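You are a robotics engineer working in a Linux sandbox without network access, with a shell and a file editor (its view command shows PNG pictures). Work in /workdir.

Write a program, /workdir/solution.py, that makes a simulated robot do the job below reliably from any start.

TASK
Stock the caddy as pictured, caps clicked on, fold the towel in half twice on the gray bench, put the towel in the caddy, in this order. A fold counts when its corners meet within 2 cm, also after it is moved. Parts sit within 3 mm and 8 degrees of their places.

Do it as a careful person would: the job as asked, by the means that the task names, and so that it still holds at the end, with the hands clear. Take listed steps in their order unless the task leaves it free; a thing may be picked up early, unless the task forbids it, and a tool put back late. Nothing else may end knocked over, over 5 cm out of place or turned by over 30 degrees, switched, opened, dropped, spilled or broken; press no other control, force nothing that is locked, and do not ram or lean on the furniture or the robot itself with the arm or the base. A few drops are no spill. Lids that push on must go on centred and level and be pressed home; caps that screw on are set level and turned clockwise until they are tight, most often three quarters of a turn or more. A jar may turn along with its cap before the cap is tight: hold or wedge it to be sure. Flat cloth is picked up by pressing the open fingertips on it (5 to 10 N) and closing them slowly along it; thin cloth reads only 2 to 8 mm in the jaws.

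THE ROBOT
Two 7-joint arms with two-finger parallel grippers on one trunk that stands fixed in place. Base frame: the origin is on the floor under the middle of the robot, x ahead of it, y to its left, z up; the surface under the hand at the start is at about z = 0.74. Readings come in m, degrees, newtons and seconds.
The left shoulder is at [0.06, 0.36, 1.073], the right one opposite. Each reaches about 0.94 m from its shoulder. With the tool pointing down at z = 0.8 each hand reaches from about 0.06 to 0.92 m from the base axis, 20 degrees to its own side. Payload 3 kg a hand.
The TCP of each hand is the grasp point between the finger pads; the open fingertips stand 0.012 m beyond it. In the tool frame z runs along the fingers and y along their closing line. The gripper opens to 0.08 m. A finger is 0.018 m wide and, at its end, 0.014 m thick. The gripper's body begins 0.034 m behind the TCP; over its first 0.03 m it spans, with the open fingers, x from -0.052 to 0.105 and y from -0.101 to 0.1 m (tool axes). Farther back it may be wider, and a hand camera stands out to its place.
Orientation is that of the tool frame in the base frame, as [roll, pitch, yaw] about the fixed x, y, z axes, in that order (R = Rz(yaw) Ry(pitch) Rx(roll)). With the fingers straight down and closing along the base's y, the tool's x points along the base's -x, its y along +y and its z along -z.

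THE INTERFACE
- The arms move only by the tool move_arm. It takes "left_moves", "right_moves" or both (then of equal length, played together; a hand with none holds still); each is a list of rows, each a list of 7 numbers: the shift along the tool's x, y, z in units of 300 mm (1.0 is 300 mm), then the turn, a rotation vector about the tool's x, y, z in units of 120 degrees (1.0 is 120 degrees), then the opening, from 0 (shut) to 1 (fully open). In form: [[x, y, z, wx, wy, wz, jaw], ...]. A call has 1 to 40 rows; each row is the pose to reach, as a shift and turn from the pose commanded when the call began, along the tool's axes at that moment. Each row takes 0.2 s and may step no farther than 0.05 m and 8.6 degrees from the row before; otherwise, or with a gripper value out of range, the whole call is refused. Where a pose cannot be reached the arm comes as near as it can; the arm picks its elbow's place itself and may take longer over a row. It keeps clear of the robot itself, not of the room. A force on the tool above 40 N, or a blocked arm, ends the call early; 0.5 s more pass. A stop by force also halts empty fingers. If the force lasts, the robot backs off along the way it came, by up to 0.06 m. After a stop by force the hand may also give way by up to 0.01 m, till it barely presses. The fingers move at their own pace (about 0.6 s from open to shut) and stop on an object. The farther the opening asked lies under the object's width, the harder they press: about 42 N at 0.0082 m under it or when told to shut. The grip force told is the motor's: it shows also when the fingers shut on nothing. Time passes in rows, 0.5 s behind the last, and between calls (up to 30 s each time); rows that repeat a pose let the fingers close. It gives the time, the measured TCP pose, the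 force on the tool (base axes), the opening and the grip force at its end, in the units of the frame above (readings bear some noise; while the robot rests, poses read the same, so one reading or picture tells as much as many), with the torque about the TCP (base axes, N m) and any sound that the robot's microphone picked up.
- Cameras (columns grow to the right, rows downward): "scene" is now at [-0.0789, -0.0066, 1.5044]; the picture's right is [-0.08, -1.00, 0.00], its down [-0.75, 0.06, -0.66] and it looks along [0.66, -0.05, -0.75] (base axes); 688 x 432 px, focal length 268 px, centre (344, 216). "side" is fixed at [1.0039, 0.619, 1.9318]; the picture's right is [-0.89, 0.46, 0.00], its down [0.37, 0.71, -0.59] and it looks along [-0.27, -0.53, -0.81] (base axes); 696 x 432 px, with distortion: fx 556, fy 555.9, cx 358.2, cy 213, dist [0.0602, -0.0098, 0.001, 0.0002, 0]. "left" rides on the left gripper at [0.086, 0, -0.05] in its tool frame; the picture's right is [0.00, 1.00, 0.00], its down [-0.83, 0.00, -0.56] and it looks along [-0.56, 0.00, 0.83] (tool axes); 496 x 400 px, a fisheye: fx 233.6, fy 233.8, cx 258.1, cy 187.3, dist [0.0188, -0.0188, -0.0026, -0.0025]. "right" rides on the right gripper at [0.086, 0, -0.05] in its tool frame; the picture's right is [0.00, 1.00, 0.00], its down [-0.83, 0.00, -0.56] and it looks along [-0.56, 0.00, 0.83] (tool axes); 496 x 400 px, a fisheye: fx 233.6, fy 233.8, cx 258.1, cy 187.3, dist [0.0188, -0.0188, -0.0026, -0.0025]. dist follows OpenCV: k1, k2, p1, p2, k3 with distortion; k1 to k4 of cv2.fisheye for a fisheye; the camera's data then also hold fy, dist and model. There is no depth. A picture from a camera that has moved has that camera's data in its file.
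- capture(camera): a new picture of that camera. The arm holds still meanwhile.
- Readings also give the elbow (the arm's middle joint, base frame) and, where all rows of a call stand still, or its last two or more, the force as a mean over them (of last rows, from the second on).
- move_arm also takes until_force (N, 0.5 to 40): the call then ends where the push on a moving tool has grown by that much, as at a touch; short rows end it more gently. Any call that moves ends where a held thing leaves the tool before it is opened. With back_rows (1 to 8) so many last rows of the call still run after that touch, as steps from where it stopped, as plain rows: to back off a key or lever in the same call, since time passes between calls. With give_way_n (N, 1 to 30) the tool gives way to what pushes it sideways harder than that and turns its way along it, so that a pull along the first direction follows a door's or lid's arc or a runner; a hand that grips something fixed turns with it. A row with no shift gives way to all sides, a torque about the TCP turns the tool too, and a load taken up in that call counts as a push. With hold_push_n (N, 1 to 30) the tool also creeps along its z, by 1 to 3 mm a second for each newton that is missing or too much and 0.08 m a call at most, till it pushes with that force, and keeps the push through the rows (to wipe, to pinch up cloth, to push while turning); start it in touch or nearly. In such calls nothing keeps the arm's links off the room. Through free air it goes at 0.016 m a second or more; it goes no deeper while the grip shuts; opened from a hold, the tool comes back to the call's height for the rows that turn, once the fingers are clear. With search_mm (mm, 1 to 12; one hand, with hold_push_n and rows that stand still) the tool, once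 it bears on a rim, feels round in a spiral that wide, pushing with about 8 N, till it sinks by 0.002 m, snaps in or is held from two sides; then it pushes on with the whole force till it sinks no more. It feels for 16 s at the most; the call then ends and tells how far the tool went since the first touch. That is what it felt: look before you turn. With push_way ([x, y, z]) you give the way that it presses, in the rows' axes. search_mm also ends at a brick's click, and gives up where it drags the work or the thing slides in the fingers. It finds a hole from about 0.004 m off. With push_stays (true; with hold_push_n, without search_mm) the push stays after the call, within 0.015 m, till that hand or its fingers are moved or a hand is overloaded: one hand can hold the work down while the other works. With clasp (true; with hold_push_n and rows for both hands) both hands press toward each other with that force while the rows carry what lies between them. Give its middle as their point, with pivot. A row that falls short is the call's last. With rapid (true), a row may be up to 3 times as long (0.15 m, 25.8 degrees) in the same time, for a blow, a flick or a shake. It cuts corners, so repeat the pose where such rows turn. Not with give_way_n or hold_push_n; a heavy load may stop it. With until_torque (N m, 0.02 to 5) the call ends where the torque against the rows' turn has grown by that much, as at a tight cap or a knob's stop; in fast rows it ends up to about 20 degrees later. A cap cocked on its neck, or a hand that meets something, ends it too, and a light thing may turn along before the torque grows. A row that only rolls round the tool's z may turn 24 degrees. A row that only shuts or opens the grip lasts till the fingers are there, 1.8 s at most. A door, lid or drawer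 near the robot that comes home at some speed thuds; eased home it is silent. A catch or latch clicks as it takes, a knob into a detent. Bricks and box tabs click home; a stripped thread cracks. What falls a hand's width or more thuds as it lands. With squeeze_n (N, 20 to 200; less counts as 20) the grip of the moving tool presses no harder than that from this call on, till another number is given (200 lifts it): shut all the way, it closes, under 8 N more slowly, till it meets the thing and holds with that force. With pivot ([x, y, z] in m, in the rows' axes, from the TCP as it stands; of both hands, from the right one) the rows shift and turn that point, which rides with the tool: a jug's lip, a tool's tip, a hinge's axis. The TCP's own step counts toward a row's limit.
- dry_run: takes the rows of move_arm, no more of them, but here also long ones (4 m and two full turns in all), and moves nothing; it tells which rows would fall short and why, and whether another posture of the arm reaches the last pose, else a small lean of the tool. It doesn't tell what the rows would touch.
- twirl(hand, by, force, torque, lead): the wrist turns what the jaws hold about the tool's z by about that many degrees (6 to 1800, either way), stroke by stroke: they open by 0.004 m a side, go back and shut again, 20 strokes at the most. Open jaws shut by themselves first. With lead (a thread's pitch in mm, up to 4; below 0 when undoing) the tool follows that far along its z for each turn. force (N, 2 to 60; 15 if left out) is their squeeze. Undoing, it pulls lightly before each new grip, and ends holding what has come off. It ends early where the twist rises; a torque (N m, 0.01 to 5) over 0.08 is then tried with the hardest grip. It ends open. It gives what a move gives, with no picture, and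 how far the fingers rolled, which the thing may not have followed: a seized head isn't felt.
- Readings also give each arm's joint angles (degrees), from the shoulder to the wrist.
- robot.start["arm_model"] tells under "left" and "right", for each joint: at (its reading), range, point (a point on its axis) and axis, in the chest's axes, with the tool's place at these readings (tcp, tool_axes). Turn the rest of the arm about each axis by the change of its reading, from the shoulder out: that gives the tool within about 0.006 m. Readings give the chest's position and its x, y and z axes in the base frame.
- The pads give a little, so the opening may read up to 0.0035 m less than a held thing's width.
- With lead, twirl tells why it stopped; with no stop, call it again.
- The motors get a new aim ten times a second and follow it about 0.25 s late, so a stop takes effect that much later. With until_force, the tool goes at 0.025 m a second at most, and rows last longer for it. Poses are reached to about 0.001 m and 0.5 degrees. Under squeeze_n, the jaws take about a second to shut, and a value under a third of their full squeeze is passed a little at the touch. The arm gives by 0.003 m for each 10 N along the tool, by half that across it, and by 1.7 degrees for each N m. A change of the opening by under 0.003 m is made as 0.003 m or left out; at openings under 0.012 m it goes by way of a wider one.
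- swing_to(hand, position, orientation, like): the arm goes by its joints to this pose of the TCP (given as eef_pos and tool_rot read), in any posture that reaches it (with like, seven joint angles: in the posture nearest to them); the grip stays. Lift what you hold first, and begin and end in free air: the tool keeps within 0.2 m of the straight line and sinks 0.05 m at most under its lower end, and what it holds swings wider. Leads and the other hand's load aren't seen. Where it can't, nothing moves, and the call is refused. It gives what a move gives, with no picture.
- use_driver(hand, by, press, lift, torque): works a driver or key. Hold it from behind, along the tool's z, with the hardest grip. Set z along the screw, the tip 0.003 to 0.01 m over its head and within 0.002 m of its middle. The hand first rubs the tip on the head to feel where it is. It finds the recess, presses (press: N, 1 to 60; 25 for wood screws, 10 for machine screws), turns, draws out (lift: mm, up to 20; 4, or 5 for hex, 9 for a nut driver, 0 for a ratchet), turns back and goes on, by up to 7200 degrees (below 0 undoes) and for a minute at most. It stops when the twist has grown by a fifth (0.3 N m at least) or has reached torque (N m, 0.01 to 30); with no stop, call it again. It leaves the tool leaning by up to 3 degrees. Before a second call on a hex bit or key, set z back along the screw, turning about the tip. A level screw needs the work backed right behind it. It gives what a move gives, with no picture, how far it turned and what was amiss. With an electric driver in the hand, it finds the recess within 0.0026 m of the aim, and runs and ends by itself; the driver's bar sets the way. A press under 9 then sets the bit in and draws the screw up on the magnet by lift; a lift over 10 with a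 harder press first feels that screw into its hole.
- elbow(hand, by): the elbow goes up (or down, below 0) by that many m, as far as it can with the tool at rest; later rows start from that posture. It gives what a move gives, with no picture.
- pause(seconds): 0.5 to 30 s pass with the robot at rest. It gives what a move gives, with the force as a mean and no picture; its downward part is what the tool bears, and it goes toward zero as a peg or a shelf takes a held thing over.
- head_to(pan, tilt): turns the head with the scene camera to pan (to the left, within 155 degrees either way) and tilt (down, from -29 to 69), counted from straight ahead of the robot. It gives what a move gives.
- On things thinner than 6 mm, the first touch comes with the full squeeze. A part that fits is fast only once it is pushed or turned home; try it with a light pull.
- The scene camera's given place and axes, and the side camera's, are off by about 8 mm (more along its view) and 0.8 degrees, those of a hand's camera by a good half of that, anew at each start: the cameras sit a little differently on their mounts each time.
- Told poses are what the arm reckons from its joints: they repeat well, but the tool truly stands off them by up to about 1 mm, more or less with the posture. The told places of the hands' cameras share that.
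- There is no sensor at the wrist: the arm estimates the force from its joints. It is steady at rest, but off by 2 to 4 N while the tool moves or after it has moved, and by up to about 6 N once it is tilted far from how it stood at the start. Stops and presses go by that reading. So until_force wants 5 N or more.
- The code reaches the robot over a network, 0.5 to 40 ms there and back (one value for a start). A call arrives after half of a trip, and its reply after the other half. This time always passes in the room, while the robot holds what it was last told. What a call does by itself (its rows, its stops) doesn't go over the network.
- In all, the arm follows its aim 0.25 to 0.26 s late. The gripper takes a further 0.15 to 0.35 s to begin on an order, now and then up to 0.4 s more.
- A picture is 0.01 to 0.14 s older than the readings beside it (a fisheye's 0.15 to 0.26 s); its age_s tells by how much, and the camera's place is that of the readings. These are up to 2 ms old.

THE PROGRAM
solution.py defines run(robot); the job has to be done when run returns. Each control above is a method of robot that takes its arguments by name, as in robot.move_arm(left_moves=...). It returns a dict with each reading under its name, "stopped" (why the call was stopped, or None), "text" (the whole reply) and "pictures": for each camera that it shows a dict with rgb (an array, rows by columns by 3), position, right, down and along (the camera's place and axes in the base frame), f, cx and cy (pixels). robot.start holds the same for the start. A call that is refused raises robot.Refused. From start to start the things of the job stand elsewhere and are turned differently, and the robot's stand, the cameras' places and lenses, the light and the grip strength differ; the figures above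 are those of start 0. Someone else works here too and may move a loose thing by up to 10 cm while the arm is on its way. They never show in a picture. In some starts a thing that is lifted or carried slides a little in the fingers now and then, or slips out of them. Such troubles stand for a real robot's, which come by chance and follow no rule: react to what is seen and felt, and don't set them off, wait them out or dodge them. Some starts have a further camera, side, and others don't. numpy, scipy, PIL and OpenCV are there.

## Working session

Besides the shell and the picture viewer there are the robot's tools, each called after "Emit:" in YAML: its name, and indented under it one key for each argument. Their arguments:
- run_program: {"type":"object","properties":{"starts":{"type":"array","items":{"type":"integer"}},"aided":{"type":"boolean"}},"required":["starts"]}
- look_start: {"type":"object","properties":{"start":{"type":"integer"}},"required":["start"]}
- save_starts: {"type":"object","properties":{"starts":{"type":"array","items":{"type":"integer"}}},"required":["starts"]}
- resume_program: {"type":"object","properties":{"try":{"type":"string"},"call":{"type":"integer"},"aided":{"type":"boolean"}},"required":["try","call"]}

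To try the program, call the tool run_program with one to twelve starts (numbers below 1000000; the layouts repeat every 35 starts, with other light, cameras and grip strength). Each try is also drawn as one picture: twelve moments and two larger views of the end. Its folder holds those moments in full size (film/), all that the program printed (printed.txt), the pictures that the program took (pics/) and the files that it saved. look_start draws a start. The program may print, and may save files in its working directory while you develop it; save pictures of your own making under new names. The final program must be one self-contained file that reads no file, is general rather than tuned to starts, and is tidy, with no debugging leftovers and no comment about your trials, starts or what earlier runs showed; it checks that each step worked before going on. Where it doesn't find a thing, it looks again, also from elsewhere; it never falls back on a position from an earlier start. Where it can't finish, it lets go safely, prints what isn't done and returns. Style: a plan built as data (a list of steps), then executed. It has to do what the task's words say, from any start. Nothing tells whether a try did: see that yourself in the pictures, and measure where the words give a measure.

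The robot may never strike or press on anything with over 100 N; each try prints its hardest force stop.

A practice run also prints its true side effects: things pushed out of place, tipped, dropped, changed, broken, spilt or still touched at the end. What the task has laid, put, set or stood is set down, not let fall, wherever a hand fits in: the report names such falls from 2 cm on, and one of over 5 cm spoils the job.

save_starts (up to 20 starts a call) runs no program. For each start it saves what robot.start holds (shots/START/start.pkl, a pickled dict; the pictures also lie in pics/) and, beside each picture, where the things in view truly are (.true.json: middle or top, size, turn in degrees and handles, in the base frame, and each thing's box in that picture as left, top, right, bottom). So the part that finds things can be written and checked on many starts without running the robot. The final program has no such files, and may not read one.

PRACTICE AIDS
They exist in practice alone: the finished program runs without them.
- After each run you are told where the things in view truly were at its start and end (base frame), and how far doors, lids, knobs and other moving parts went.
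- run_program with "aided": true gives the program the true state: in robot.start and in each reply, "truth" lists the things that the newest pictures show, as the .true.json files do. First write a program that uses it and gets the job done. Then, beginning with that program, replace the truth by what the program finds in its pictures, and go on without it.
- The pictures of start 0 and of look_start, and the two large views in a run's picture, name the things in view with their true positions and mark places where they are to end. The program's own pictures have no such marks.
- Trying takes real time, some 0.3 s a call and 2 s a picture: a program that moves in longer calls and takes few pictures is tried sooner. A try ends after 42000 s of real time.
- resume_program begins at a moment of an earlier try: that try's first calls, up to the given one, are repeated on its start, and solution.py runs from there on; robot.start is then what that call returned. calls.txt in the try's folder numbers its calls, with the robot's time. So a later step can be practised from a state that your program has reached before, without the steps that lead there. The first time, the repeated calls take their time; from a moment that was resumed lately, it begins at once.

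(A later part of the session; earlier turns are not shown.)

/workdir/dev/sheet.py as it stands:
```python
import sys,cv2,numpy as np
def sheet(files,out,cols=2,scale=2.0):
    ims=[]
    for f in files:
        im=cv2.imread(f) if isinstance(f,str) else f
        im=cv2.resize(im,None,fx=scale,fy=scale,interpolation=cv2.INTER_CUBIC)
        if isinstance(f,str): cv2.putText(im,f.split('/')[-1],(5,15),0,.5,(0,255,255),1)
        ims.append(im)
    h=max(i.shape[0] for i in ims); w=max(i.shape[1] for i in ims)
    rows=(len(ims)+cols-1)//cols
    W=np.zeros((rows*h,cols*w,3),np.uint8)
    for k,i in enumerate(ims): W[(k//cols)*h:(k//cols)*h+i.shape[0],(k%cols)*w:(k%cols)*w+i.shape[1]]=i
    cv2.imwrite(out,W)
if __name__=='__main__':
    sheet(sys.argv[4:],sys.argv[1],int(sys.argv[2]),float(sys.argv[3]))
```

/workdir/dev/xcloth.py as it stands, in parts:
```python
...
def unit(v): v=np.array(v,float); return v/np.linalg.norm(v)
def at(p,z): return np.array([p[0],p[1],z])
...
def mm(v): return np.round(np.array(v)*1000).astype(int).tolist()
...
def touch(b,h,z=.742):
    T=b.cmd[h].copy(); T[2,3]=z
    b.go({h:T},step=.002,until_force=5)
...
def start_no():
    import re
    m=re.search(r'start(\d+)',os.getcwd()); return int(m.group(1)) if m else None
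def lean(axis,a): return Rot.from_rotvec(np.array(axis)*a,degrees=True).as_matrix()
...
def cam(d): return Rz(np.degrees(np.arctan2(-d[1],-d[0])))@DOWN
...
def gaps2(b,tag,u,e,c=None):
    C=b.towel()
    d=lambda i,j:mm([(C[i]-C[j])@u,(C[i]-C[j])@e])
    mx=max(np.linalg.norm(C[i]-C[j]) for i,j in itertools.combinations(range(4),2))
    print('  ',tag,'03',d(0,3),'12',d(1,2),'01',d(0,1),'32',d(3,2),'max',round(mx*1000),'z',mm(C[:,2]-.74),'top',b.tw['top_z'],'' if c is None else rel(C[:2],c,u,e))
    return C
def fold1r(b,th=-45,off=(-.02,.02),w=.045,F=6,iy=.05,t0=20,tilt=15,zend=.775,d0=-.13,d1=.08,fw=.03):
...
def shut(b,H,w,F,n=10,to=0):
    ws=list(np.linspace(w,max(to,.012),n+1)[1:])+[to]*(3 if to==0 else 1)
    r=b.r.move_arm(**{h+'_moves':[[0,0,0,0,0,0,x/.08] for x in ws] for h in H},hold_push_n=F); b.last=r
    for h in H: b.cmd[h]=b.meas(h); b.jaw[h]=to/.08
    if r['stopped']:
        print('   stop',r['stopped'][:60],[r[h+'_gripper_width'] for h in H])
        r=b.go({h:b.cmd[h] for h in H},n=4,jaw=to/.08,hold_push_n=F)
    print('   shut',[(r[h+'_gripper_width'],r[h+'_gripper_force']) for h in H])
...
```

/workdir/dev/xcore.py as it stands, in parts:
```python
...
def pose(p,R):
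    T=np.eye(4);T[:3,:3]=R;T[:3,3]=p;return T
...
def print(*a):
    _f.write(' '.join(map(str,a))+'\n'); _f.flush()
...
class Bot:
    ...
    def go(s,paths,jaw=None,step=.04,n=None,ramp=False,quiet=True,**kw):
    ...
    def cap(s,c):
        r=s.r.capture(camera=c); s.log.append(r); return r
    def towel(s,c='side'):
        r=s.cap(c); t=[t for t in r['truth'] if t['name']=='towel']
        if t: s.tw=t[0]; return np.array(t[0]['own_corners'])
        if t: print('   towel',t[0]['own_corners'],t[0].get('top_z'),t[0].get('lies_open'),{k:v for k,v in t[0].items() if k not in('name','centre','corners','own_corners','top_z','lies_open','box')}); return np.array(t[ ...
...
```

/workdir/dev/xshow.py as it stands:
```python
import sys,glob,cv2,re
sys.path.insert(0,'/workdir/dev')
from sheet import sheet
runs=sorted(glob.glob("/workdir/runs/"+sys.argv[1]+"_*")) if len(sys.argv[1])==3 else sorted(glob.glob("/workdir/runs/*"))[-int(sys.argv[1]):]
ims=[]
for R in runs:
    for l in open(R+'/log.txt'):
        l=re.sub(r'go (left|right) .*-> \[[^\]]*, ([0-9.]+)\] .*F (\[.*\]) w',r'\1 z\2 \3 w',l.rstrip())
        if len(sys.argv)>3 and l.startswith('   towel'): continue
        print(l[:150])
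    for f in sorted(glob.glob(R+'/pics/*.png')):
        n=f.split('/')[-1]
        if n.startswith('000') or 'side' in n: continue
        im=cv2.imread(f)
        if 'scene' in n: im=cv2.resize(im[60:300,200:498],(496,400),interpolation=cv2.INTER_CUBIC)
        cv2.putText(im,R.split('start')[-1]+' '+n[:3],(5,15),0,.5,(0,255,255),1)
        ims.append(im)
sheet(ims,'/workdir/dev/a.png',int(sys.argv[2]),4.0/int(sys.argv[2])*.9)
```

```bash
cd /workdir; python3 dev/xshow.py 4 5
```

```text
P 126 {'w': 0.08, 'F': 12}
   pinch [(0.0021, 24.1, 0.754), (0.0021, 24.0, 0.7544)] None
   f1 03 [9, 2] 12 [4, -5] 01 [343, 1] 32 [338, -6] max 347 z [1, 1, 3, 3] top 0.757 [[176, 68], [-167, 67]]
   at [[1, 0, 14], [-1, 0, 14]]
   shut [(0.008, 23.5), (0.0038, 24.0)]
   moved [-35, 37, 34, -37]
   hang 03 [-1, -4] 12 [1, -3] 01 [7, -17] 32 [9, -16] max 29 z [22, 41, 41, 41] top 0.949
   w [0.0035, 0.0038]
   f2 03 [16, -6] 12 [6, 1] 01 [56, -15] 32 [46, -8] max 64 z [1, 1, 1, 3] top 0.773 [[79, -22], [23, -7]]
   touch 0.7585
   ppinch [(0.0053, 15.8)]
   grip 03 [19, -7] 12 [2, 3] 01 [59, -5] 32 [42, 5] max 61 z [1, 1, 1, 1] top 0.774
   in 03 [28, -1] 12 [-26, 91] 01 [127, 36] 32 [73, 128] max 162 z [15, 7, 15, 7] top 0.782
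   END 03 [25, -5] 12 [-25, 93] 01 [126, 35] 32 [76, 133] max 163 z [17, 7, 15, 7] top 0.781 [[106, 44], [-20, 9]]
P 161 {'w': 0.044, 'F': 8}
   pinch [(0.0022, 24.7, 0.7537), (0.0022, 29.2, 0.7536)] None
   f1 03 [11, 2] 12 [4, -4] 01 [343, -1] 32 [336, -7] max 347 z [1, 1, 3, 3] top 0.757 [[178, 68], [-165, 69]]
   at [[1, 0, 17], [-1, -1, 14]]
   shut [(0.0047, 28.8), (0.0028, 5.9)]
   moved [-4, 19, 17, -13]
   hang 03 [24, -99] 12 [-56, -95] 01 [117, -39] 32 [37, -35] max 149 z [1, 1, 25, 29] top 0.934
   w [0.0022, 0.0028]
   f2 03 [-28, -96] 12 [-68, -118] 01 [46, 3] 32 [6, -19] max 136 z [1, 1, 1, 2] top 0.785 [[54, -120], [8, -123]]
P 56 {'w': 0.05, 'F': 12}
   pinch [(0.0021, 41.3, 0.7541), (0.0021, 41.1, 0.7536)] None
   f1 03 [11, 2] 12 [5, -6] 01 [344, -1] 32 [338, -9] max 349 z [1, 1, 3, 3] top 0.758 [[179, 65], [-165, 66]]
   at [[-1, 1, 16], [-1, 0, 14]]
   shut [(0.005, 10.7), (0.0034, 4.4)]
   moved [-8, 19, 22, -19]
   hang 03 [40, -65] 12 [-15, -87] 01 [90, 16] 32 [35, -5] max 106 z [1, 1, 27, 24] top 0.935
   w [0.0036, 0.0024]
   f2 03 [51, -77] 12 [-49, -97] 01 [120, 29] 32 [20, 9] max 126 z [1, 1, 1, 1] top 0.787 [[130, -93], [11, -121]]
P 91 {'w': 0.05, 'F': 20}
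   pinch [(0.0022, 27.3, 0.7537), (0.0023, 13.1, 0.7539)] None
   f1 03 [11, 3] 12 [5, -4] 01 [343, -1] 32 [337, -8] max 348 z [1, 1, 3, 3] top 0.757 [[176, 63], [-167, 64]]
   at [[0, -1, 13], [0, 1, 14]]
   shut [(0.0067, 12.2), (0.0025, 26.9)]
   moved [-18, 24, 23, -18]
   hang 03 [53, -156] 12 [-63, -142] 01 [150, -42] 32 [33, -28] max 204 z [1, 1, 20, 21] top 0.93
   w [0.0022, 0.0025]
   f2 03 [61, -165] 12 [-59, -177] 01 [128, -9] 32 [8, -21] max 199 z [1, 1, 1, 2] top 0.779 [[139, -192], [11, -183]]
```

View /workdir/dev/a.png

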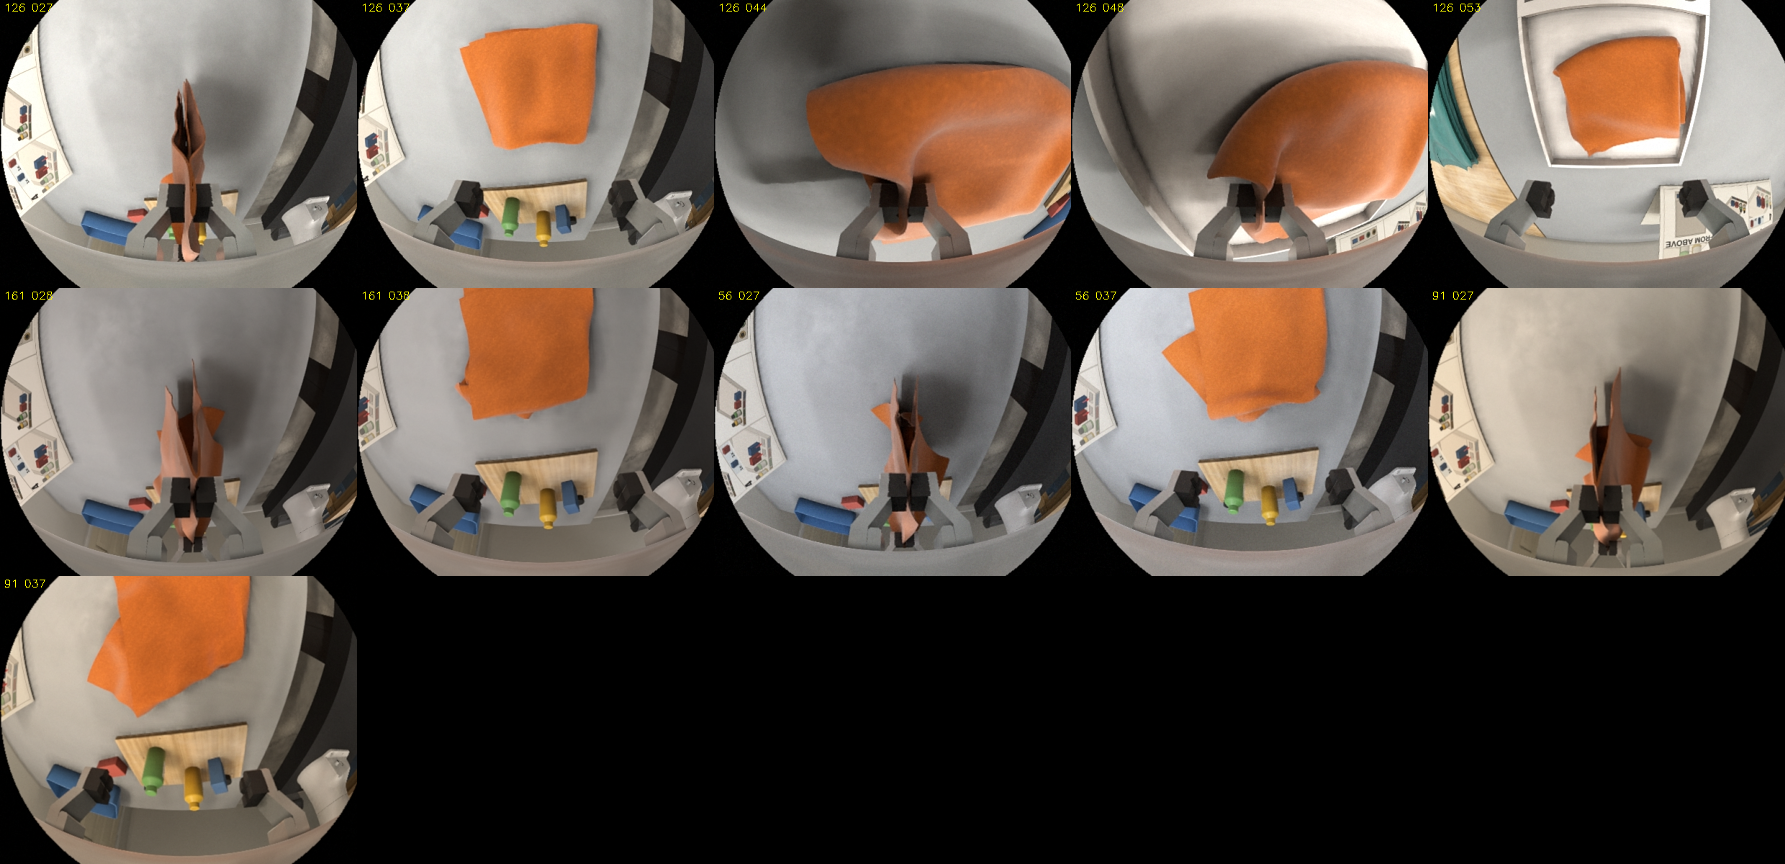

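```bash
cd /workdir; python3 - <<'E'
import json,glob,pickle,numpy as np,cv2,sys
sys.path.insert(0,'dev')
from sheet import sheet
rows=[]
for n in range(35):
    d=pickle.load(open(f'shots/{n}/start.pkl','rb'))
    t={}
    for f in glob.glob(f'shots/{n}/pics/*.true.json'):
        for o in json.load(open(f))['things']:
            t[o['name']+('T' if 'top' in o else '')]=o
    b=t['gray benchT']; c=t['towel']['centre']
    rows.append((n,'side' in d['pictures'],c[0],c[1],round(b['top'][0]-b['size'][1]/2-c[0],3),b['top'][1],b['size'],b['yaw']))
for r in rows: print(*r)
E
```

```text
0 True 0.667 -0.12 -0.215 -0.12 [1.2, 0.79] 90.0
1 True 0.517 -0.221 -0.215 -0.22 [1.2, 0.79] 90.0
2 True 0.567 -0.17 -0.215 -0.17 [1.2, 0.79] 90.0
3 True 0.667 -0.171 -0.215 -0.17 [1.2, 0.79] 90.0
4 True 0.567 -0.22 -0.215 -0.22 [1.2, 0.79] 90.0
5 True 0.567 -0.17 -0.215 -0.17 [1.2, 0.79] 90.0
6 True 0.517 -0.22 -0.215 -0.22 [1.2, 0.79] 90.0
7 True 0.617 -0.121 -0.215 -0.12 [1.2, 0.79] 90.0
8 True 0.467 -0.17 -0.215 -0.17 [1.2, 0.79] 90.0
9 True 0.567 -0.17 -0.215 -0.17 [1.2, 0.79] 90.0
10 True 0.567 -0.17 -0.215 -0.17 [1.2, 0.79] 90.0
11 True 0.617 -0.121 -0.215 -0.12 [1.2, 0.79] 90.0
12 True 0.517 -0.27 -0.215 -0.27 [1.2, 0.79] 90.0
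13 True 0.467 -0.12 -0.215 -0.12 [1.2, 0.79] 90.0
14 True 0.567 -0.17 -0.215 -0.17 [1.2, 0.79] 90.0
15 True 0.617 -0.121 -0.215 -0.12 [1.2, 0.79] 90.0
16 True 0.517 -0.22 -0.215 -0.22 [1.2, 0.79] 90.0
17 True 0.517 -0.12 -0.215 -0.12 [1.2, 0.79] 90.0
18 True 0.467 -0.12 -0.215 -0.12 [1.2, 0.79] 90.0
19 True 0.567 -0.22 -0.215 -0.22 [1.2, 0.79] 90.0
20 True 0.567 -0.07 -0.215 -0.07 [1.2, 0.79] 90.0
21 True 0.517 -0.071 -0.215 -0.07 [1.2, 0.79] 90.0
22 True 0.467 -0.27 -0.215 -0.27 [1.2, 0.79] 90.0
23 True 0.567 -0.27 -0.215 -0.27 [1.2, 0.79] 90.0
24 True 0.517 -0.27 -0.215 -0.27 [1.2, 0.79] 90.0
25 True 0.567 -0.27 -0.215 -0.27 [1.2, 0.79] 90.0
26 True 0.567 -0.221 -0.215 -0.22 [1.2, 0.79] 90.0
27 True 0.567 -0.22 -0.215 -0.22 [1.2, 0.79] 90.0
28 True 0.467 -0.17 -0.215 -0.17 [1.2, 0.79] 90.0
29 True 0.667 -0.07 -0.215 -0.07 [1.2, 0.79] 90.0
30 True 0.517 -0.071 -0.215 -0.07 [1.2, 0.79] 90.0
31 True 0.517 -0.221 -0.215 -0.22 [1.2, 0.79] 90.0
32 True 0.467 -0.22 -0.215 -0.22 [1.2, 0.79] 90.0
33 True 0.467 -0.07 -0.215 -0.07 [1.2, 0.79] 90.0
34 True 0.667 -0.17 -0.215 -0.17 [1.2, 0.79] 90.0
```

```bash
cd /workdir; python3 - <<'E'
import cv2,sys
sys.path.insert(0,'dev')
from sheet import sheet
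sheet([cv2.imread(f'shots/{n}/pics/000_{c}.png') for n in (22,33) for c in ('side','scene')],'dev/a.png',2,1.25)
E
cat shots/22/pics/000_side.json; cat shots/22/pics/000_scene.json; cat shots/33/pics/000_side.json; cat shots/33/pics/000_scene.json
```

```text
{"position": [-0.1006, 0.2319, 1.5168], "right": [-0.7284, -0.6851, 0.0], "down": [-0.4906, 0.5216, -0.698], "along": [0.4782, -0.5085, -0.7161], "f": 505.7, "cx": 358.2, "cy": 213.0, "fy": 505.6, "dist": [0.0602, -0.0098, 0.001, 0.0002, 0], "model": "radial", "age_s": 0.043}{"position": [-0.0904, -0.0183, 1.4924], "right": [-0.2404, -0.9707, 0.0], "down": [-0.8134, 0.2014, -0.5457], "along": [0.5297, -0.1312, -0.838], "f": 282.7, "cx": 344.0, "cy": 216.0, "age_s": 0.026}{"position": [0.2942, -0.9008, 1.396], "right": [0.9898, -0.1426, 0.0], "down": [-0.0839, -0.582, -0.8088], "along": [0.1154, 0.8006, -0.588], "f": 448.7, "cx": 358.2, "cy": 213.0, "fy": 448.7, "dist": [0.0602, -0.0098, 0.001, 0.0002, 0], "model": "radial", "age_s": 0.05}{"position": [-0.0845, -0.0032, 1.4967], "right": [-0.04, -0.9992, 0.0], "down": [-0.8064, 0.0323, -0.5905], "along": [0.59, -0.0236, -0.8071], "f": 274.0, "cx": 344.0, "cy": 216.0, "age_s": 0.021}
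```

View /workdir/dev/a.png

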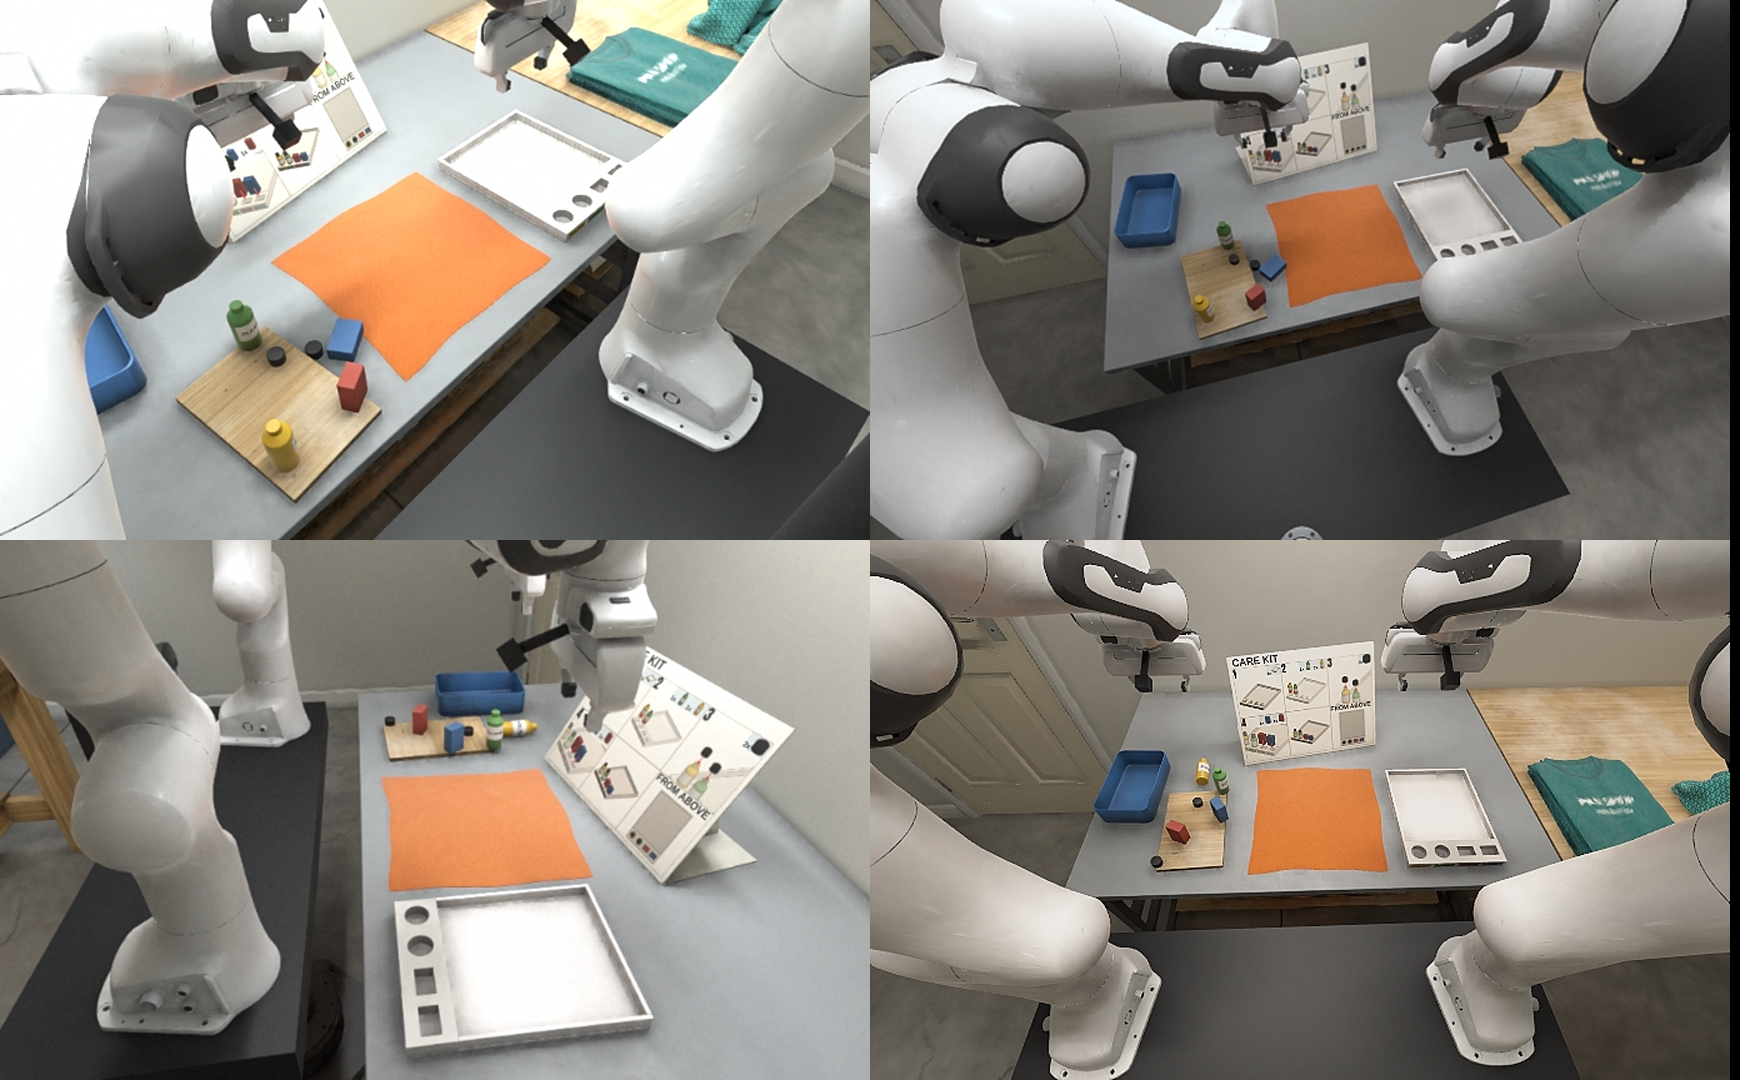

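```bash
cd /workdir; for d in runs/00[89]_* runs/01[0-4]_*; do echo "== $d"; (cat $d/log.txt 2>/dev/null || cat $d/printed.txt) | grep -v '^go\|towel \[\[' | cut -c1-150 | tail -7; done 2>/dev/null | tail -120
```

```text
== runs/008_start17
   GAPS 0-3 [-23, 24] 1-2 [-18, 60] 0-1 [3, 300] 3-2 [8, 336]
   GAPS 0-3 [-45, 29] 1-2 [9, 77] 0-1 [-11, 289] 3-2 [43, 337]
   GAPS 0-3 [-45, 29] 1-2 [9, 76] 0-1 [-12, 290] 3-2 [42, 337]
  touch right 0.7548 1.9 hand): the force on the tool changed by as much as
   GAPS 0-3 [-3, 30] 1-2 [-2, -1] 0-1 [6, 37] 3-2 [7, 6]
   GAPS 0-3 [-23, 63] 1-2 [1, -21] 0-1 [-6, 48] 3-2 [18, -36]
   GAPS 0-3 [-23, 63] 1-2 [1, -22] 0-1 [-6, 48] 3-2 [18, -37]
== runs/008_start21
   GAPS 0-3 [-18, 15] 1-2 [-35, 2] 0-1 [-21, 340] 3-2 [-38, 327]
   GAPS 0-3 [-12, 10] 1-2 [-5, 9] 0-1 [-14, 343] 3-2 [-7, 342]
   GAPS 0-3 [-12, 10] 1-2 [-5, 9] 0-1 [-12, 343] 3-2 [-5, 342]
  touch right 0.7545 0.6 hand): the force on the tool changed by as much as
   GAPS 0-3 [4, -3] 1-2 [7, -2] 0-1 [-3, 27] 3-2 [0, 28]
   GAPS 0-3 [0, 7] 1-2 [9, -10] 0-1 [-1, 43] 3-2 [8, 26]
   GAPS 0-3 [0, 8] 1-2 [9, -10] 0-1 [-1, 44] 3-2 [8, 26]
== runs/009_start21
   GAPS 0-3 [-13, 7] 1-2 [-3, 11] 0-1 [-30, 327] 3-2 [-20, 331]
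    ['left hand out of reach, approached as far as the arm can: row 1 (row 1: joint 7 at its end (1 is at the shoulder); short by 0.019 m and 2.0 degr
    ['right hand out of reach, approached as far as the arm can: row 7 (row 7: the arm would meet the other arm; short by 0.005 m and 1.0 degrees)']
   GAPS 0-3 [-13, 4] 1-2 [-1, 11] 0-1 [8, 305] 3-2 [20, 312]
    ['left hand out of reach, approached as far as the arm can: row 4 (row 4: the arm would meet the other arm; short by 0.01 m and 4.0 degrees)', 'ri
   GAPS 0-3 [-13, 4] 1-2 [0, 11] 0-1 [8, 306] 3-2 [21, 313]
    ['left hand out of reach, approached as far as the arm can: row 2 (row 2: the arm would meet the other arm; short by 0.024 m and 2.0 degrees)']
== runs/010_start20
START 20 ({'tilt': 0, 'zend': 0.768}, {'tilt': 0, 'zend': 0.772, 'F': 10})
   GAPS 0-3 [-14, 14] 1-2 [0, 12] 0-1 [-12, 343] 3-2 [2, 341]
   GAPS 0-3 [-14, 14] 1-2 [0, 12] 0-1 [-11, 342] 3-2 [3, 340]
   GAPS 0-3 [-3, 0] 1-2 [11, -12] 0-1 [-9, 34] 3-2 [5, 22]
   GAPS 0-3 [-6, 12] 1-2 [11, -10] 0-1 [1, 41] 3-2 [18, 19]
   GAPS 0-3 [-7, 12] 1-2 [10, -12] 0-1 [1, 43] 3-2 [18, 19]
== runs/010_start21
START 21 ({}, {})
   GAPS 0-3 [-6, 10] 1-2 [-5, 7] 0-1 [-6, 343] 3-2 [-5, 340]
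   GAPS 0-3 [-5, 9] 1-2 [-5, 7] 0-1 [-5, 343] 3-2 [-5, 341]
   GAPS 0-3 [-35, 81] 1-2 [-10, -149] 0-1 [-52, 232] 3-2 [-27, 2]
   GAPS 0-3 [-143, 121] 1-2 [-144, -52] 0-1 [-25, 187] 3-2 [-26, 14]
   GAPS 0-3 [-143, 119] 1-2 [-145, -53] 0-1 [-25, 188] 3-2 [-27, 16]
== runs/011_start21
== runs/012_start55
P {'w': 0.07, 'F': 13, 'n': 28}
   pinch [(0.0032, 26.2, 0.7529), (0.0028, 27.2, 0.7537)] None
   f1 03 [-23, 13] 12 [-4, 14] 01 [-22, 342] 32 [-3, 343] max 357 top 0.764 0.52
   pinch [(0.0128, 20.0, 0.7544)] None
   p2 03 [-21, 13] 12 [-4, 11] 01 [-22, 296] 32 [-5, 294] max 308 top 0.772 0.44
   l2 03 [-14, 56] 12 [1, -62] 01 [-33, 191] 32 [-18, 73] max 194 top 0.929 0.19
   f2 03 [-20, 112] 12 [-66, -101] 01 [25, 224] 32 [-21, 11] max 225 top 0.792 0.21
== runs/012_start56
P {'w': 0.07, 'F': 13, 'n': 14}
   pinch [(0.0028, 41.3, 0.754), (0.0028, 41.2, 0.7536)] None
   f1 03 [-5, 12] 12 [4, 10] 01 [9, 343] 32 [18, 341] max 353 top 0.773 0.51
   pinch [(0.0099, 38.6, 0.7541)] None
   p2 03 [-6, 14] 12 [2, 6] 01 [7, 295] 32 [15, 287] max 301 top 0.782 0.43
   l2 03 [-34, 48] 12 [-25, -144] 01 [-41, 198] 32 [-32, 6] max 202 top 0.936 0.2
   f2 03 [-123, 117] 12 [-112, -98] 01 [-30, 187] 32 [-19, -28] max 189 top 0.784 0.34
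== runs/012_start90
P {'w': 0.08, 'F': 13, 'n': 28}
   pinch [(0.0029, 29.8, 0.7536), (0.0029, 29.2, 0.7538)] None
   f1 03 [-5, 15] 12 [9, 13] 01 [10, 343] 32 [24, 341] max 357 top 0.773 0.5
   pinch [(0.005, 7.2, 0.7542)] None
   p2 03 [-2, 19] 12 [9, 12] 01 [14, 276] 32 [25, 269] max 289 top 0.775 0.4
   l2 03 [10, -13] 12 [3, 22] 01 [3, 11] 32 [-4, 46] max 53 top 0.941 0.1
   f2 03 [3, 31] 12 [0, 10] 01 [8, 6] 32 [5, -15] max 31 top 0.778 0.25
== runs/012_start91
P {'w': 0.07, 'F': 8, 'n': 28}
   pinch [(0.0029, 26.9, 0.7535), (0.0029, 27.1, 0.754)] None
   f1 03 [-3, 7] 12 [-3, 6] 01 [3, 343] 32 [3, 342] max 349 top 0.769 0.52
   pinch [(0.0121, 23.4, 0.7545)] None
   p2 03 [-2, 10] 12 [-3, 3] 01 [3, 296] 32 [2, 289] max 299 top 0.784 0.43
   l2 03 [-42, 75] 12 [0, -156] 01 [-60, 231] 32 [-18, 0] max 239 top 0.938 0.21
   f2 03 [-137, 111] 12 [-125, -102] 01 [-56, 201] 32 [-44, -12] max 209 top 0.781 0.35
== runs/013_start125
up [[568, 109, 771], [553, -219, 766], [586, -251, 793], [573, 87, 768]] 03 [-5. 22.  3.] 12 [-33.  32. -27.] 0.938
moved [[669, 109, 750], [654, -219, 744], [689, -252, 773], [678, 86, 746]] 03 [-9. 23.  4.] 12 [-35.  33. -29.] 0.918
lay0 [[655, 108, 741], [663, -226, 741], [656, -251, 741], [662, 92, 742]] 03 [-7. 16. -1.] 12 [ 7. 25.  0.] 0.878
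lay1 [[654, 109, 741], [663, -225, 741], [655, -249, 741], [663, 93, 743]] 03 [-9. 16. -2.] 12 [ 8. 24.  0.] 0.837
lay2 [[628, 110, 741], [631, -227, 741], [619, -250, 741], [637, 92, 741]] 03 [-9. 18.  0.] 12 [12. 23.  0.] 0.801
lay3 [[574, 111, 741], [578, -226, 741], [565, -249, 741], [582, 92, 741]] 03 [-8. 19.  0.] 12 [13. 23.  0.] 0.791
open [[567, 106, 741], [577, -231, 741], [565, -254, 741], [577, 88, 741]] 03 [-10.  18.   0.] 12 [12. 23.  0.] 0.771
== runs/013_start55
up [[537, 107, 771], [549, -232, 769], [582, -238, 770], [551, 90, 770]] 03 [-14.  17.   1.] 12 [-33.   6.  -1.] 0.922
moved [[635, 108, 751], [653, -233, 748], [682, -236, 749], [648, 91, 751]] 03 [-13.  17.   0.] 12 [-29.   3.  -1.] 0.901
lay0 [[642, 109, 741], [662, -231, 741], [670, -238, 742], [659, 98, 741]] 03 [-17.  11.   0.] 12 [-8.  7. -1.] 0.867
lay1 [[642, 111, 741], [656, -231, 741], [663, -238, 743], [661, 100, 741]] 03 [-19.  11.   0.] 12 [-7.  7. -2.] 0.829
lay2 [[624, 109, 741], [625, -234, 741], [629, -241, 743], [628, 100, 743]] 03 [-4.  9. -2.] 12 [-4.  7. -2.] 0.795
lay3 [[568, 110, 741], [571, -233, 741], [576, -240, 743], [572, 101, 743]] 03 [-4.  9. -2.] 12 [-5.  7. -2.] 0.786
open [[565, 113, 741], [569, -230, 741], [574, -237, 743], [570, 105, 743]] 03 [-5.  8. -2.] 12 [-5.  7. -2.] 0.768
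== runs/013_start90
up [[550, 115, 774], [542, -222, 758], [625, -232, 795], [571, 93, 770]] 03 [-21.  22.   4.] 12 [-83.  10. -37.] 0.935
moved [[650, 115, 753], [632, -221, 742], [716, -239, 773], [675, 91, 749]] 03 [-25.  24.   4.] 12 [-84.  18. -31.] 0.915
lay0 [[651, 117, 741], [634, -215, 741], [679, -240, 741], [665, 99, 741]] 03 [-14.  18.   0.] 12 [-45.  25.   0.] 0.875
lay1 [[653, 118, 741], [628, -213, 741], [665, -239, 748], [667, 98, 741]] 03 [-14.  20.   0.] 12 [-37.  26.  -7.] 0.836
lay2 [[626, 115, 741], [612, -209, 741], [623, -245, 747], [638, 95, 741]] 03 [-12.  20.   0.] 12 [-11.  36.  -6.] 0.799
lay3 [[572, 116, 741], [572, -210, 741], [569, -246, 741], [582, 96, 741]] 03 [-10.  20.   0.] 12 [ 3. 36.  0.] 0.789
open [[569, 116, 741], [569, -210, 741], [566, -245, 741], [579, 97, 741]] 03 [-10.  19.   0.] 12 [ 3. 35.  0.] 0.773
== runs/014_start55
   pinch [(0.0, 21.0, 0.7551), (0.0024, 26.7, 0.7538)] None
   moved [0, 13, -13, -10] [0, -23, 8, 8] 0.758
   lifted top 0.779 [0.0, 0.0024]
T 0.045 -0.003 6 len [221, 256] 0.758
   pinch [(0.0, 20.7, 0.7551), (0.0044, 3.3, 0.7536)] None
   moved [0, 9, -15, -11] [0, -23, 8, 9] 0.759
   lifted top 0.782 [0.0, 0.0024]
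== runs/014_start90
   pinch [(0.0029, 29.6, 0.7537), (0.0029, 30.2, 0.7538)] None
   moved [33, 36, -35, -36] [-1, 0, -3, 1] 0.762
   lifted top 0.785 [0.0029, 0.0029]
T 0.08 0.0107 6 len [328, 334] 0.748
   pinch [(0.0025, 29.8, 0.7537), (0.0076, 19.4, 0.7537)] None
   moved [41, 35, -35, -40] [3, 1, -1, -7] 0.774
   lifted top 0.796 [0.0025, 0.0076]
```

```bash
cd /workdir; cat >> dev/xcloth.py <<'E'
def peek(b,h,p,d,dist=.12,z=.80,back=True):
    "low look at p along d"
    d=unit(d); R=lean(np.cross(d,Z),32)@cam(-d); P=at(p-d*(dist-.095),z)
    b.go({h:[pose(at(P-d*.04,.9),R),pose(P,R)]},jaw=1); b.cap(h)
    if back: b.go({h:pose(at(P-d*.04,.92),R)})
def fold2w(b,C,w=.08,F=12,a=2,i0=.02,i1=.022,W=.163,t0=10,tilt=15,zend=.778,d0=-.14,fw=.07,bias=0,zh=.915,sq=200,n=12,extra=0):
    H=('left','right')
    u=unit((C[0]+C[3]-C[1]-C[2])*[1,1,0]); e=np.cross(u,Z)
    A=C.mean(0)+u*bias
    off={'right':-e*i0,'left':-e*(W-i1)}
    R={'right':lean(np.cross(Z,e),a)@cam(e),'left':lean(np.cross(Z,e),-a)@cam(-e)}
    ax=np.cross(Z,-u)
    P={h:A+off[h] for h in H}
    b.go({'left':pose(at(P['left']-e*.10+u*.05,.93),cam(-e)),'right':pose(at(P['right']+e*.10-u*.05,.93),cam(e))},jaw=w/.08,squeeze_n=sq)
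    b.go({h:[pose(at(P[h]+(off[h]+e*W/2)*.3,.84),R[h]),pose(at(P[h],.766),R[h])] for h in H})
    for h in H: touch(b,h)
    b.go({h:b.cmd[h] for h in H},n=4,hold_push_n=F)
    shut(b,H,w,F,n=n)
    print('   moved',mm((b.towel()-C)@u))
    b.go({h:pose(at(P[h],zh),R[h]) for h in H},step=.02)
    C1=gaps2(b,'hang',u,e); print('   w',[b.last[h+'_gripper_width'] for h in H])
    way=-u
    b.go({h:pose(at(P[h]+way*d0,zh),lean(ax,t0)@R[h]) for h in H},step=.02)
    K=[(.03,.885),(.07,.872),(.11,.845),(.14,.81),(.16,.785),(.20+extra,zend)]
    b.go({h:[pose(at(P[h]+way*(d0+s),z),lean(ax,t0+(tilt-t0)*s/.2)@R[h]) for s,z in K] for h in H},step=.015)
    gaps2(b,'held',u,e)
    b.go({h:pose(b.cmd[h][:3,3]+way*fw,b.cmd[h][:3,:3]) for h in H},n=8,jaw=.6,ramp=True)
    b.go({h:pose(b.cmd[h][:3,3]+way*.01+[0,0,.10],R[h]) for h in H},step=.02); C=b.towel()
    m=C.mean(0)-u*.083-e*.083
    b.go({'left':pose(at(m-e*.25+u*.0,.98),cam(-e))})
    b.go({'right':pose(at(m+e*.0,.92),cam(e))},jaw=1); b.cap('right'); C=gaps2(b,'f2',u,e,A)
    return C,u,e
E
cat dev/xcore.py dev/xcloth.py > solution.py; cat >> solution.py <<'E'
def run(robot):
    b=Bot(robot); s=start_no()
    p={56:dict(),91:dict(F=8,sq=20),126:dict(w=.074,F=12),161:dict(F=18,i1=.03)}[s]
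    print('P',s,p)
    C=fold1r(b,th=-90,off=(-.0,.02)); C,u,e=fold2w(b,C,**p)
    peek(b,'right',C.mean(0)-u*.11,-e,dist=.10)
E
```

```text
(no output)
```

Emit:
run_program:
  starts: [56,91,126,161]
  aided: true

```text
start 56: the program ran to its end; ended at 65 s after 33 calls; force stops 0; side effects: none; picture: runs/026_start56/film.png
truly, at the start (base frame, m): polish bottle middle [0.456, 0.285, 0.795], turned -171.0 degrees; cleaner bottle middle [0.526, 0.227, 0.795], turned -155.0 degrees; red buffing block middle [0.635, 0.286, 0.752], turned 112.0 degrees; blue buffing block middle [0.41, 0.26, 0.782], turned 111.0 degrees; black bottle cap middle [0.555, 0.343, 0.76], turned 122.0 degrees; black bottle cap middle [0.38, 0.314, 0.76], turned 120.0 degrees; towel middle [0.517, -0.071, 0.741], its own corners [[0.343, 0.109, 0.741], [0.342, -0.233, 0.741], [0.683, -0.243, 0.741], [0.684, 0.1, 0.741]], 100% lying open; gray bench top [0.697, -0.07, 0.74], turned 90.0 degrees; caddy top [0.531, -0.4, 0.746], turned -90.0 degrees; care goods board middle [0.472, 0.258, 0.746], turned -81.0 degrees; caddy middle [0.502, -0.4, 0.752], turned -90.0 degrees; towel tub middle [0.767, 0.415, 0.77], turned -107.0 degrees; care kit leaflet middle [0.855, -0.105, 0.873], turned -97.0 degrees
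truly, at the end (base frame, m): polish bottle middle [0.456, 0.285, 0.795], turned -171.0 degrees; cleaner bottle middle [0.526, 0.227, 0.795], turned -155.0 degrees; red buffing block middle [0.635, 0.286, 0.752], turned 112.0 degrees; blue buffing block middle [0.41, 0.26, 0.782], turned 111.0 degrees; black bottle cap middle [0.555, 0.343, 0.76], turned 122.0 degrees; black bottle cap middle [0.38, 0.314, 0.76], turned 120.0 degrees; towel middle [0.494, -0.02, 0.746], its own corners [[0.6, -0.089, 0.741], [0.582, -0.09, 0.741], [0.571, -0.091, 0.741], [0.583, -0.09, 0.745]], 28% lying open; gray bench top [0.697, -0.07, 0.74], turned 90.0 degrees; caddy top [0.531, -0.4, 0.746], turned -90.0 degrees; care goods board middle [0.472, 0.258, 0.746], turned -81.0 degrees; caddy middle [0.502, -0.4, 0.752], turned -90.0 degrees; care kit leaflet middle [0.855, -0.105, 0.873], turned -97.0 degrees; towel tub middle [0.767, 0.415, 0.77], turned -107.0 degrees

start 91: the program ran to its end; ended at 64 s after 34 calls; force stops 0; side effects: none; picture: runs/026_start91/film.png
truly, at the start (base frame, m): polish bottle middle [0.456, 0.285, 0.795], turned -171.0 degrees; cleaner bottle middle [0.526, 0.227, 0.795], turned -155.0 degrees; red buffing block middle [0.635, 0.286, 0.752], turned 112.0 degrees; blue buffing block middle [0.41, 0.26, 0.782], turned 111.0 degrees; black bottle cap middle [0.555, 0.343, 0.76], turned 122.0 degrees; black bottle cap middle [0.38, 0.314, 0.76], turned 120.0 degrees; towel middle [0.517, -0.071, 0.741], its own corners [[0.343, 0.109, 0.741], [0.342, -0.233, 0.741], [0.683, -0.243, 0.741], [0.684, 0.1, 0.741]], 100% lying open; gray bench top [0.697, -0.07, 0.74], turned 90.0 degrees; caddy top [0.531, -0.4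, 0.746], turned -90.0 degrees; care goods board middle [0.472, 0.258, 0.746], turned -81.0 degrees; caddy middle [0.502, -0.4, 0.752], turned -90.0 degrees; towel tub middle [0.767, 0.415, 0.77], turned -107.0 degrees; care kit leaflet middle [0.855, -0.105, 0.873], turned -97.0 degrees
truly, at the end (base frame, m): polish bottle middle [0.456, 0.285, 0.795], turned -171.0 degrees; cleaner bottle middle [0.526, 0.227, 0.795], turned -155.0 degrees; red buffing block middle [0.635, 0.286, 0.752], turned 112.0 degrees; blue buffing block middle [0.41, 0.26, 0.782], turned 111.0 degrees; black bottle cap middle [0.555, 0.343, 0.76], turned 122.0 degrees; black bottle cap middle [0.38, 0.314, 0.76], turned 120.0 degrees; towel middle [0.493, -0.027, 0.747], its own corners [[0.606, -0.071, 0.741], [0.568, -0.115, 0.741], [0.532, -0.116, 0.741], [0.577, -0.092, 0.741]], 29% lying open; gray bench top [0.697, -0.07, 0.74], turned 90.0 degrees; caddy top [0.531, -0.4, 0.746], turned -90.0 degrees; care goods board middle [0.472, 0.258, 0.746], turned -81.0 degrees; caddy middle [0.502, -0.4, 0.752], turned -90.0 degrees; care kit leaflet middle [0.855, -0.105, 0.873], turned -97.0 degrees; towel tub middle [0.767, 0.415, 0.77], turned -107.0 degrees

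start 126: the program ran to its end; ended at 65 s after 33 calls; force stops 0; side effects: none; picture: runs/026_start126/film.png
truly, at the start (base frame, m): polish bottle middle [0.456, 0.285, 0.795], turned -171.0 degrees; cleaner bottle middle [0.526, 0.227, 0.795], turned -155.0 degrees; red buffing block middle [0.635, 0.286, 0.752], turned 112.0 degrees; blue buffing block middle [0.41, 0.26, 0.782], turned 111.0 degrees; black bottle cap middle [0.555, 0.343, 0.76], turned 122.0 degrees; black bottle cap middle [0.38, 0.314, 0.76], turned 120.0 degrees; towel middle [0.517, -0.071, 0.741], its own corners [[0.343, 0.109, 0.741], [0.342, -0.233, 0.741], [0.683, -0.243, 0.741], [0.684, 0.1, 0.741]], 100% lying open; gray bench top [0.697, -0.07, 0.74], turned 90.0 degrees; caddy top [0.531, -0.4, 0.746], turned -90.0 degrees; care goods board middle [0.472, 0.258, 0.746], turned -81.0 degrees; caddy middle [0.502, -0.4, 0.752], turned -90.0 degrees; towel tub middle [0.767, 0.415, 0.77], turned -107.0 degrees; care kit leaflet middle [0.855, -0.105, 0.873], turned -97.0 degrees
truly, at the end (base frame, m): polish bottle middle [0.456, 0.285, 0.795], turned -171.0 degrees; cleaner bottle middle [0.526, 0.227, 0.795], turned -155.0 degrees; red buffing block middle [0.635, 0.286, 0.752], turned 112.0 degrees; blue buffing block middle [0.41, 0.26, 0.782], turned 111.0 degrees; black bottle cap middle [0.555, 0.343, 0.76], turned 122.0 degrees; black bottle cap middle [0.38, 0.314, 0.76], turned 120.0 degrees; towel middle [0.509, -0.007, 0.745], its own corners [[0.638, 0.013, 0.741], [0.572, -0.033, 0.741], [0.589, -0.103, 0.741], [0.581, -0.088, 0.743]], 33% lying open; gray bench top [0.697, -0.07, 0.74], turned 90.0 degrees; caddy top [0.531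, -0.4, 0.746], turned -90.0 degrees; care goods board middle [0.472, 0.258, 0.746], turned -81.0 degrees; caddy middle [0.502, -0.4, 0.752], turned -90.0 degrees; towel tub middle [0.767, 0.415, 0.77], turned -107.0 degrees; care kit leaflet middle [0.855, -0.105, 0.873], turned -97.0 degrees

start 161: the program ran to its end; ended at 65 s after 33 calls; force stops 0; side effects: none; picture: runs/026_start161/film.png
truly, at the start (base frame, m): polish bottle middle [0.456, 0.285, 0.795], turned -171.0 degrees; cleaner bottle middle [0.526, 0.227, 0.795], turned -155.0 degrees; red buffing block middle [0.635, 0.286, 0.752], turned 112.0 degrees; blue buffing block middle [0.41, 0.26, 0.782], turned 111.0 degrees; black bottle cap middle [0.555, 0.343, 0.76], turned 122.0 degrees; black bottle cap middle [0.38, 0.314, 0.76], turned 120.0 degrees; towel middle [0.517, -0.071, 0.741], its own corners [[0.343, 0.109, 0.741], [0.342, -0.233, 0.741], [0.683, -0.243, 0.741], [0.684, 0.1, 0.741]], 100% lying open; gray bench top [0.697, -0.07, 0.74], turned 90.0 degrees; caddy top [0.531, -0.4, 0.746], turned -90.0 degrees; care goods board middle [0.472, 0.258, 0.746], turned -81.0 degrees; caddy middle [0.502, -0.4, 0.752], turned -90.0 degrees; towel tub middle [0.767, 0.415, 0.77], turned -107.0 degrees; care kit leaflet middle [0.855, -0.105, 0.873], turned -97.0 degrees
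truly, at the end (base frame, m): polish bottle middle [0.456, 0.285, 0.795], turned -171.0 degrees; cleaner bottle middle [0.526, 0.227, 0.795], turned -155.0 degrees; red buffing block middle [0.635, 0.286, 0.752], turned 112.0 degrees; blue buffing block middle [0.41, 0.26, 0.782], turned 111.0 degrees; black bottle cap middle [0.555, 0.343, 0.76], turned 122.0 degrees; black bottle cap middle [0.38, 0.314, 0.76], turned 120.0 degrees; towel middle [0.495, -0.022, 0.745], its own corners [[0.597, -0.087, 0.741], [0.575, -0.105, 0.741], [0.565, -0.114, 0.741], [0.581, -0.089, 0.745]], 28% lying open; gray bench top [0.697, -0.07, 0.74], turned 90.0 degrees; caddy top [0.531, -0.4, 0.746], turned -90.0 degrees; care goods board middle [0.472, 0.258, 0.746], turned -81.0 degrees; caddy middle [0.502, -0.4, 0.752], turned -90.0 degrees; towel tub middle [0.767, 0.415, 0.77], turned -107.0 degrees; care kit leaflet middle [0.855, -0.105, 0.873], turned -97.0 degrees
```

```bash
cd /workdir; python3 dev/xshow.py 4 4
```

```text
P 126 {'w': 0.074, 'F': 12}
   pinch [(0.0021, 24.1, 0.7539), (0.0021, 24.0, 0.7544)] None
   f1 03 [12, 3] 12 [5, -4] 01 [343, 2] 32 [336, -5] max 348 z [1, 1, 3, 3] top 0.757 [[176, 69], [-167, 67]]
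   shut [(0.007, 9.3), (0.0133, 24.0)]
   moved [-25, 25, 26, -29]
   hang 03 [50, -80] 12 [-4, -42] 01 [95, -60] 32 [41, -22] max 137 z [1, 1, 1, 22] top 0.914
   w [0.0046, 0.0129]
   held 03 [50, -97] 12 [-17, -69] 01 [65, -49] 32 [-2, -21] max 127 z [1, 1, 1, 4] top 0.788
   f2 03 [57, -101] 12 [-17, -70] 01 [66, -46] 32 [-8, -15] max 126 z [1, 1, 1, 3] top 0.767 [[125, -128], [59, -82]]
P 161 {'F': 18, 'i1': 0.03}
   pinch [(0.0022, 29.5, 0.7536), (0.0022, 29.0, 0.7535)] None
   f1 03 [10, 4] 12 [5, -4] 01 [343, 4] 32 [338, -4] max 348 z [1, 1, 3, 3] top 0.757 [[174, 62], [-169, 58]]
   shut [(0.0068, 9.1), (0.004, 28.5)]
   moved [-34, 40, 38, -35]
   hang 03 [-4, 0] 12 [3, -7] 01 [29, -20] 32 [36, -27] max 47 z [1, 24, 23, 20] top 0.926
   w [0.0034, 0.004]
   held 03 [18, -2] 12 [10, -9] 01 [25, -17] 32 [17, -24] max 44 z [1, 1, 1, 5] top 0.796
   f2 03 [16, -2] 12 [10, -9] 01 [22, -18] 32 [16, -25] max 42 z [1, 1, 1, 5] top 0.768 [[85, -20], [63, -2]]
P 56 {}
   pinch [(0.0021, 41.0, 0.7541), (0.0021, 41.4, 0.7537)] None
   f1 03 [11, 2] 12 [4, -4] 01 [343, -1] 32 [336, -7] max 347 z [1, 1, 3, 3] top 0.758 [[179, 66], [-164, 67]]
   shut [(0.0106, 37.4), (0.0042, 13.7)]
   moved [-37, 37, 36, -36]
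   hang 03 [2, 0] 12 [11, -2] 01 [43, 4] 32 [52, 2] max 58 z [4, 23, 24, 24] top 0.928
   w [0.0102, 0.0041]
   held 03 [17, 0] 12 [12, 0] 01 [18, 7] 32 [13, 7] max 31 z [1, 1, 1, 4] top 0.797
   f2 03 [17, -1] 12 [11, -1] 01 [18, -1] 32 [12, -1] max 29 z [1, 1, 1, 5] top 0.773 [[84, -24], [66, -23]]
P 91 {'F': 8, 'sq': 20}
   pinch [(0.0022, 26.9, 0.7535), (0.0022, 27.5, 0.7538)] None
   f1 03 [10, 4] 12 [6, -4] 01 [343, 0] 32 [339, -8] max 349 z [1, 1, 3, 3] top 0.757 [[176, 66], [-167, 66]]
   stop stopped in row 12 (left hand): the held thing left the tool; [0.0094, 0.0092]
   shut [(0.0061, 14.3), (0.004, 16.1)]
   moved [-25, 35, 36, -31]
   hang 03 [22, -23] 12 [10, -8] 01 [57, -46] 32 [44, -31] max 90 z [1, 27, 27, 25] top 0.93
   w [0.0036, 0.004]
   held 03 [30, -20] 12 [37, 0] 01 [41, -41] 32 [48, -20] max 88 z [1, 1, 1, 3] top 0.793
   f2 03 [29, -21] 12 [36, -1] 01 [39, -44] 32 [45, -23] max 87 z [1, 1, 1, 1] top 0.773 [[93, -41], [54, 3]]
```

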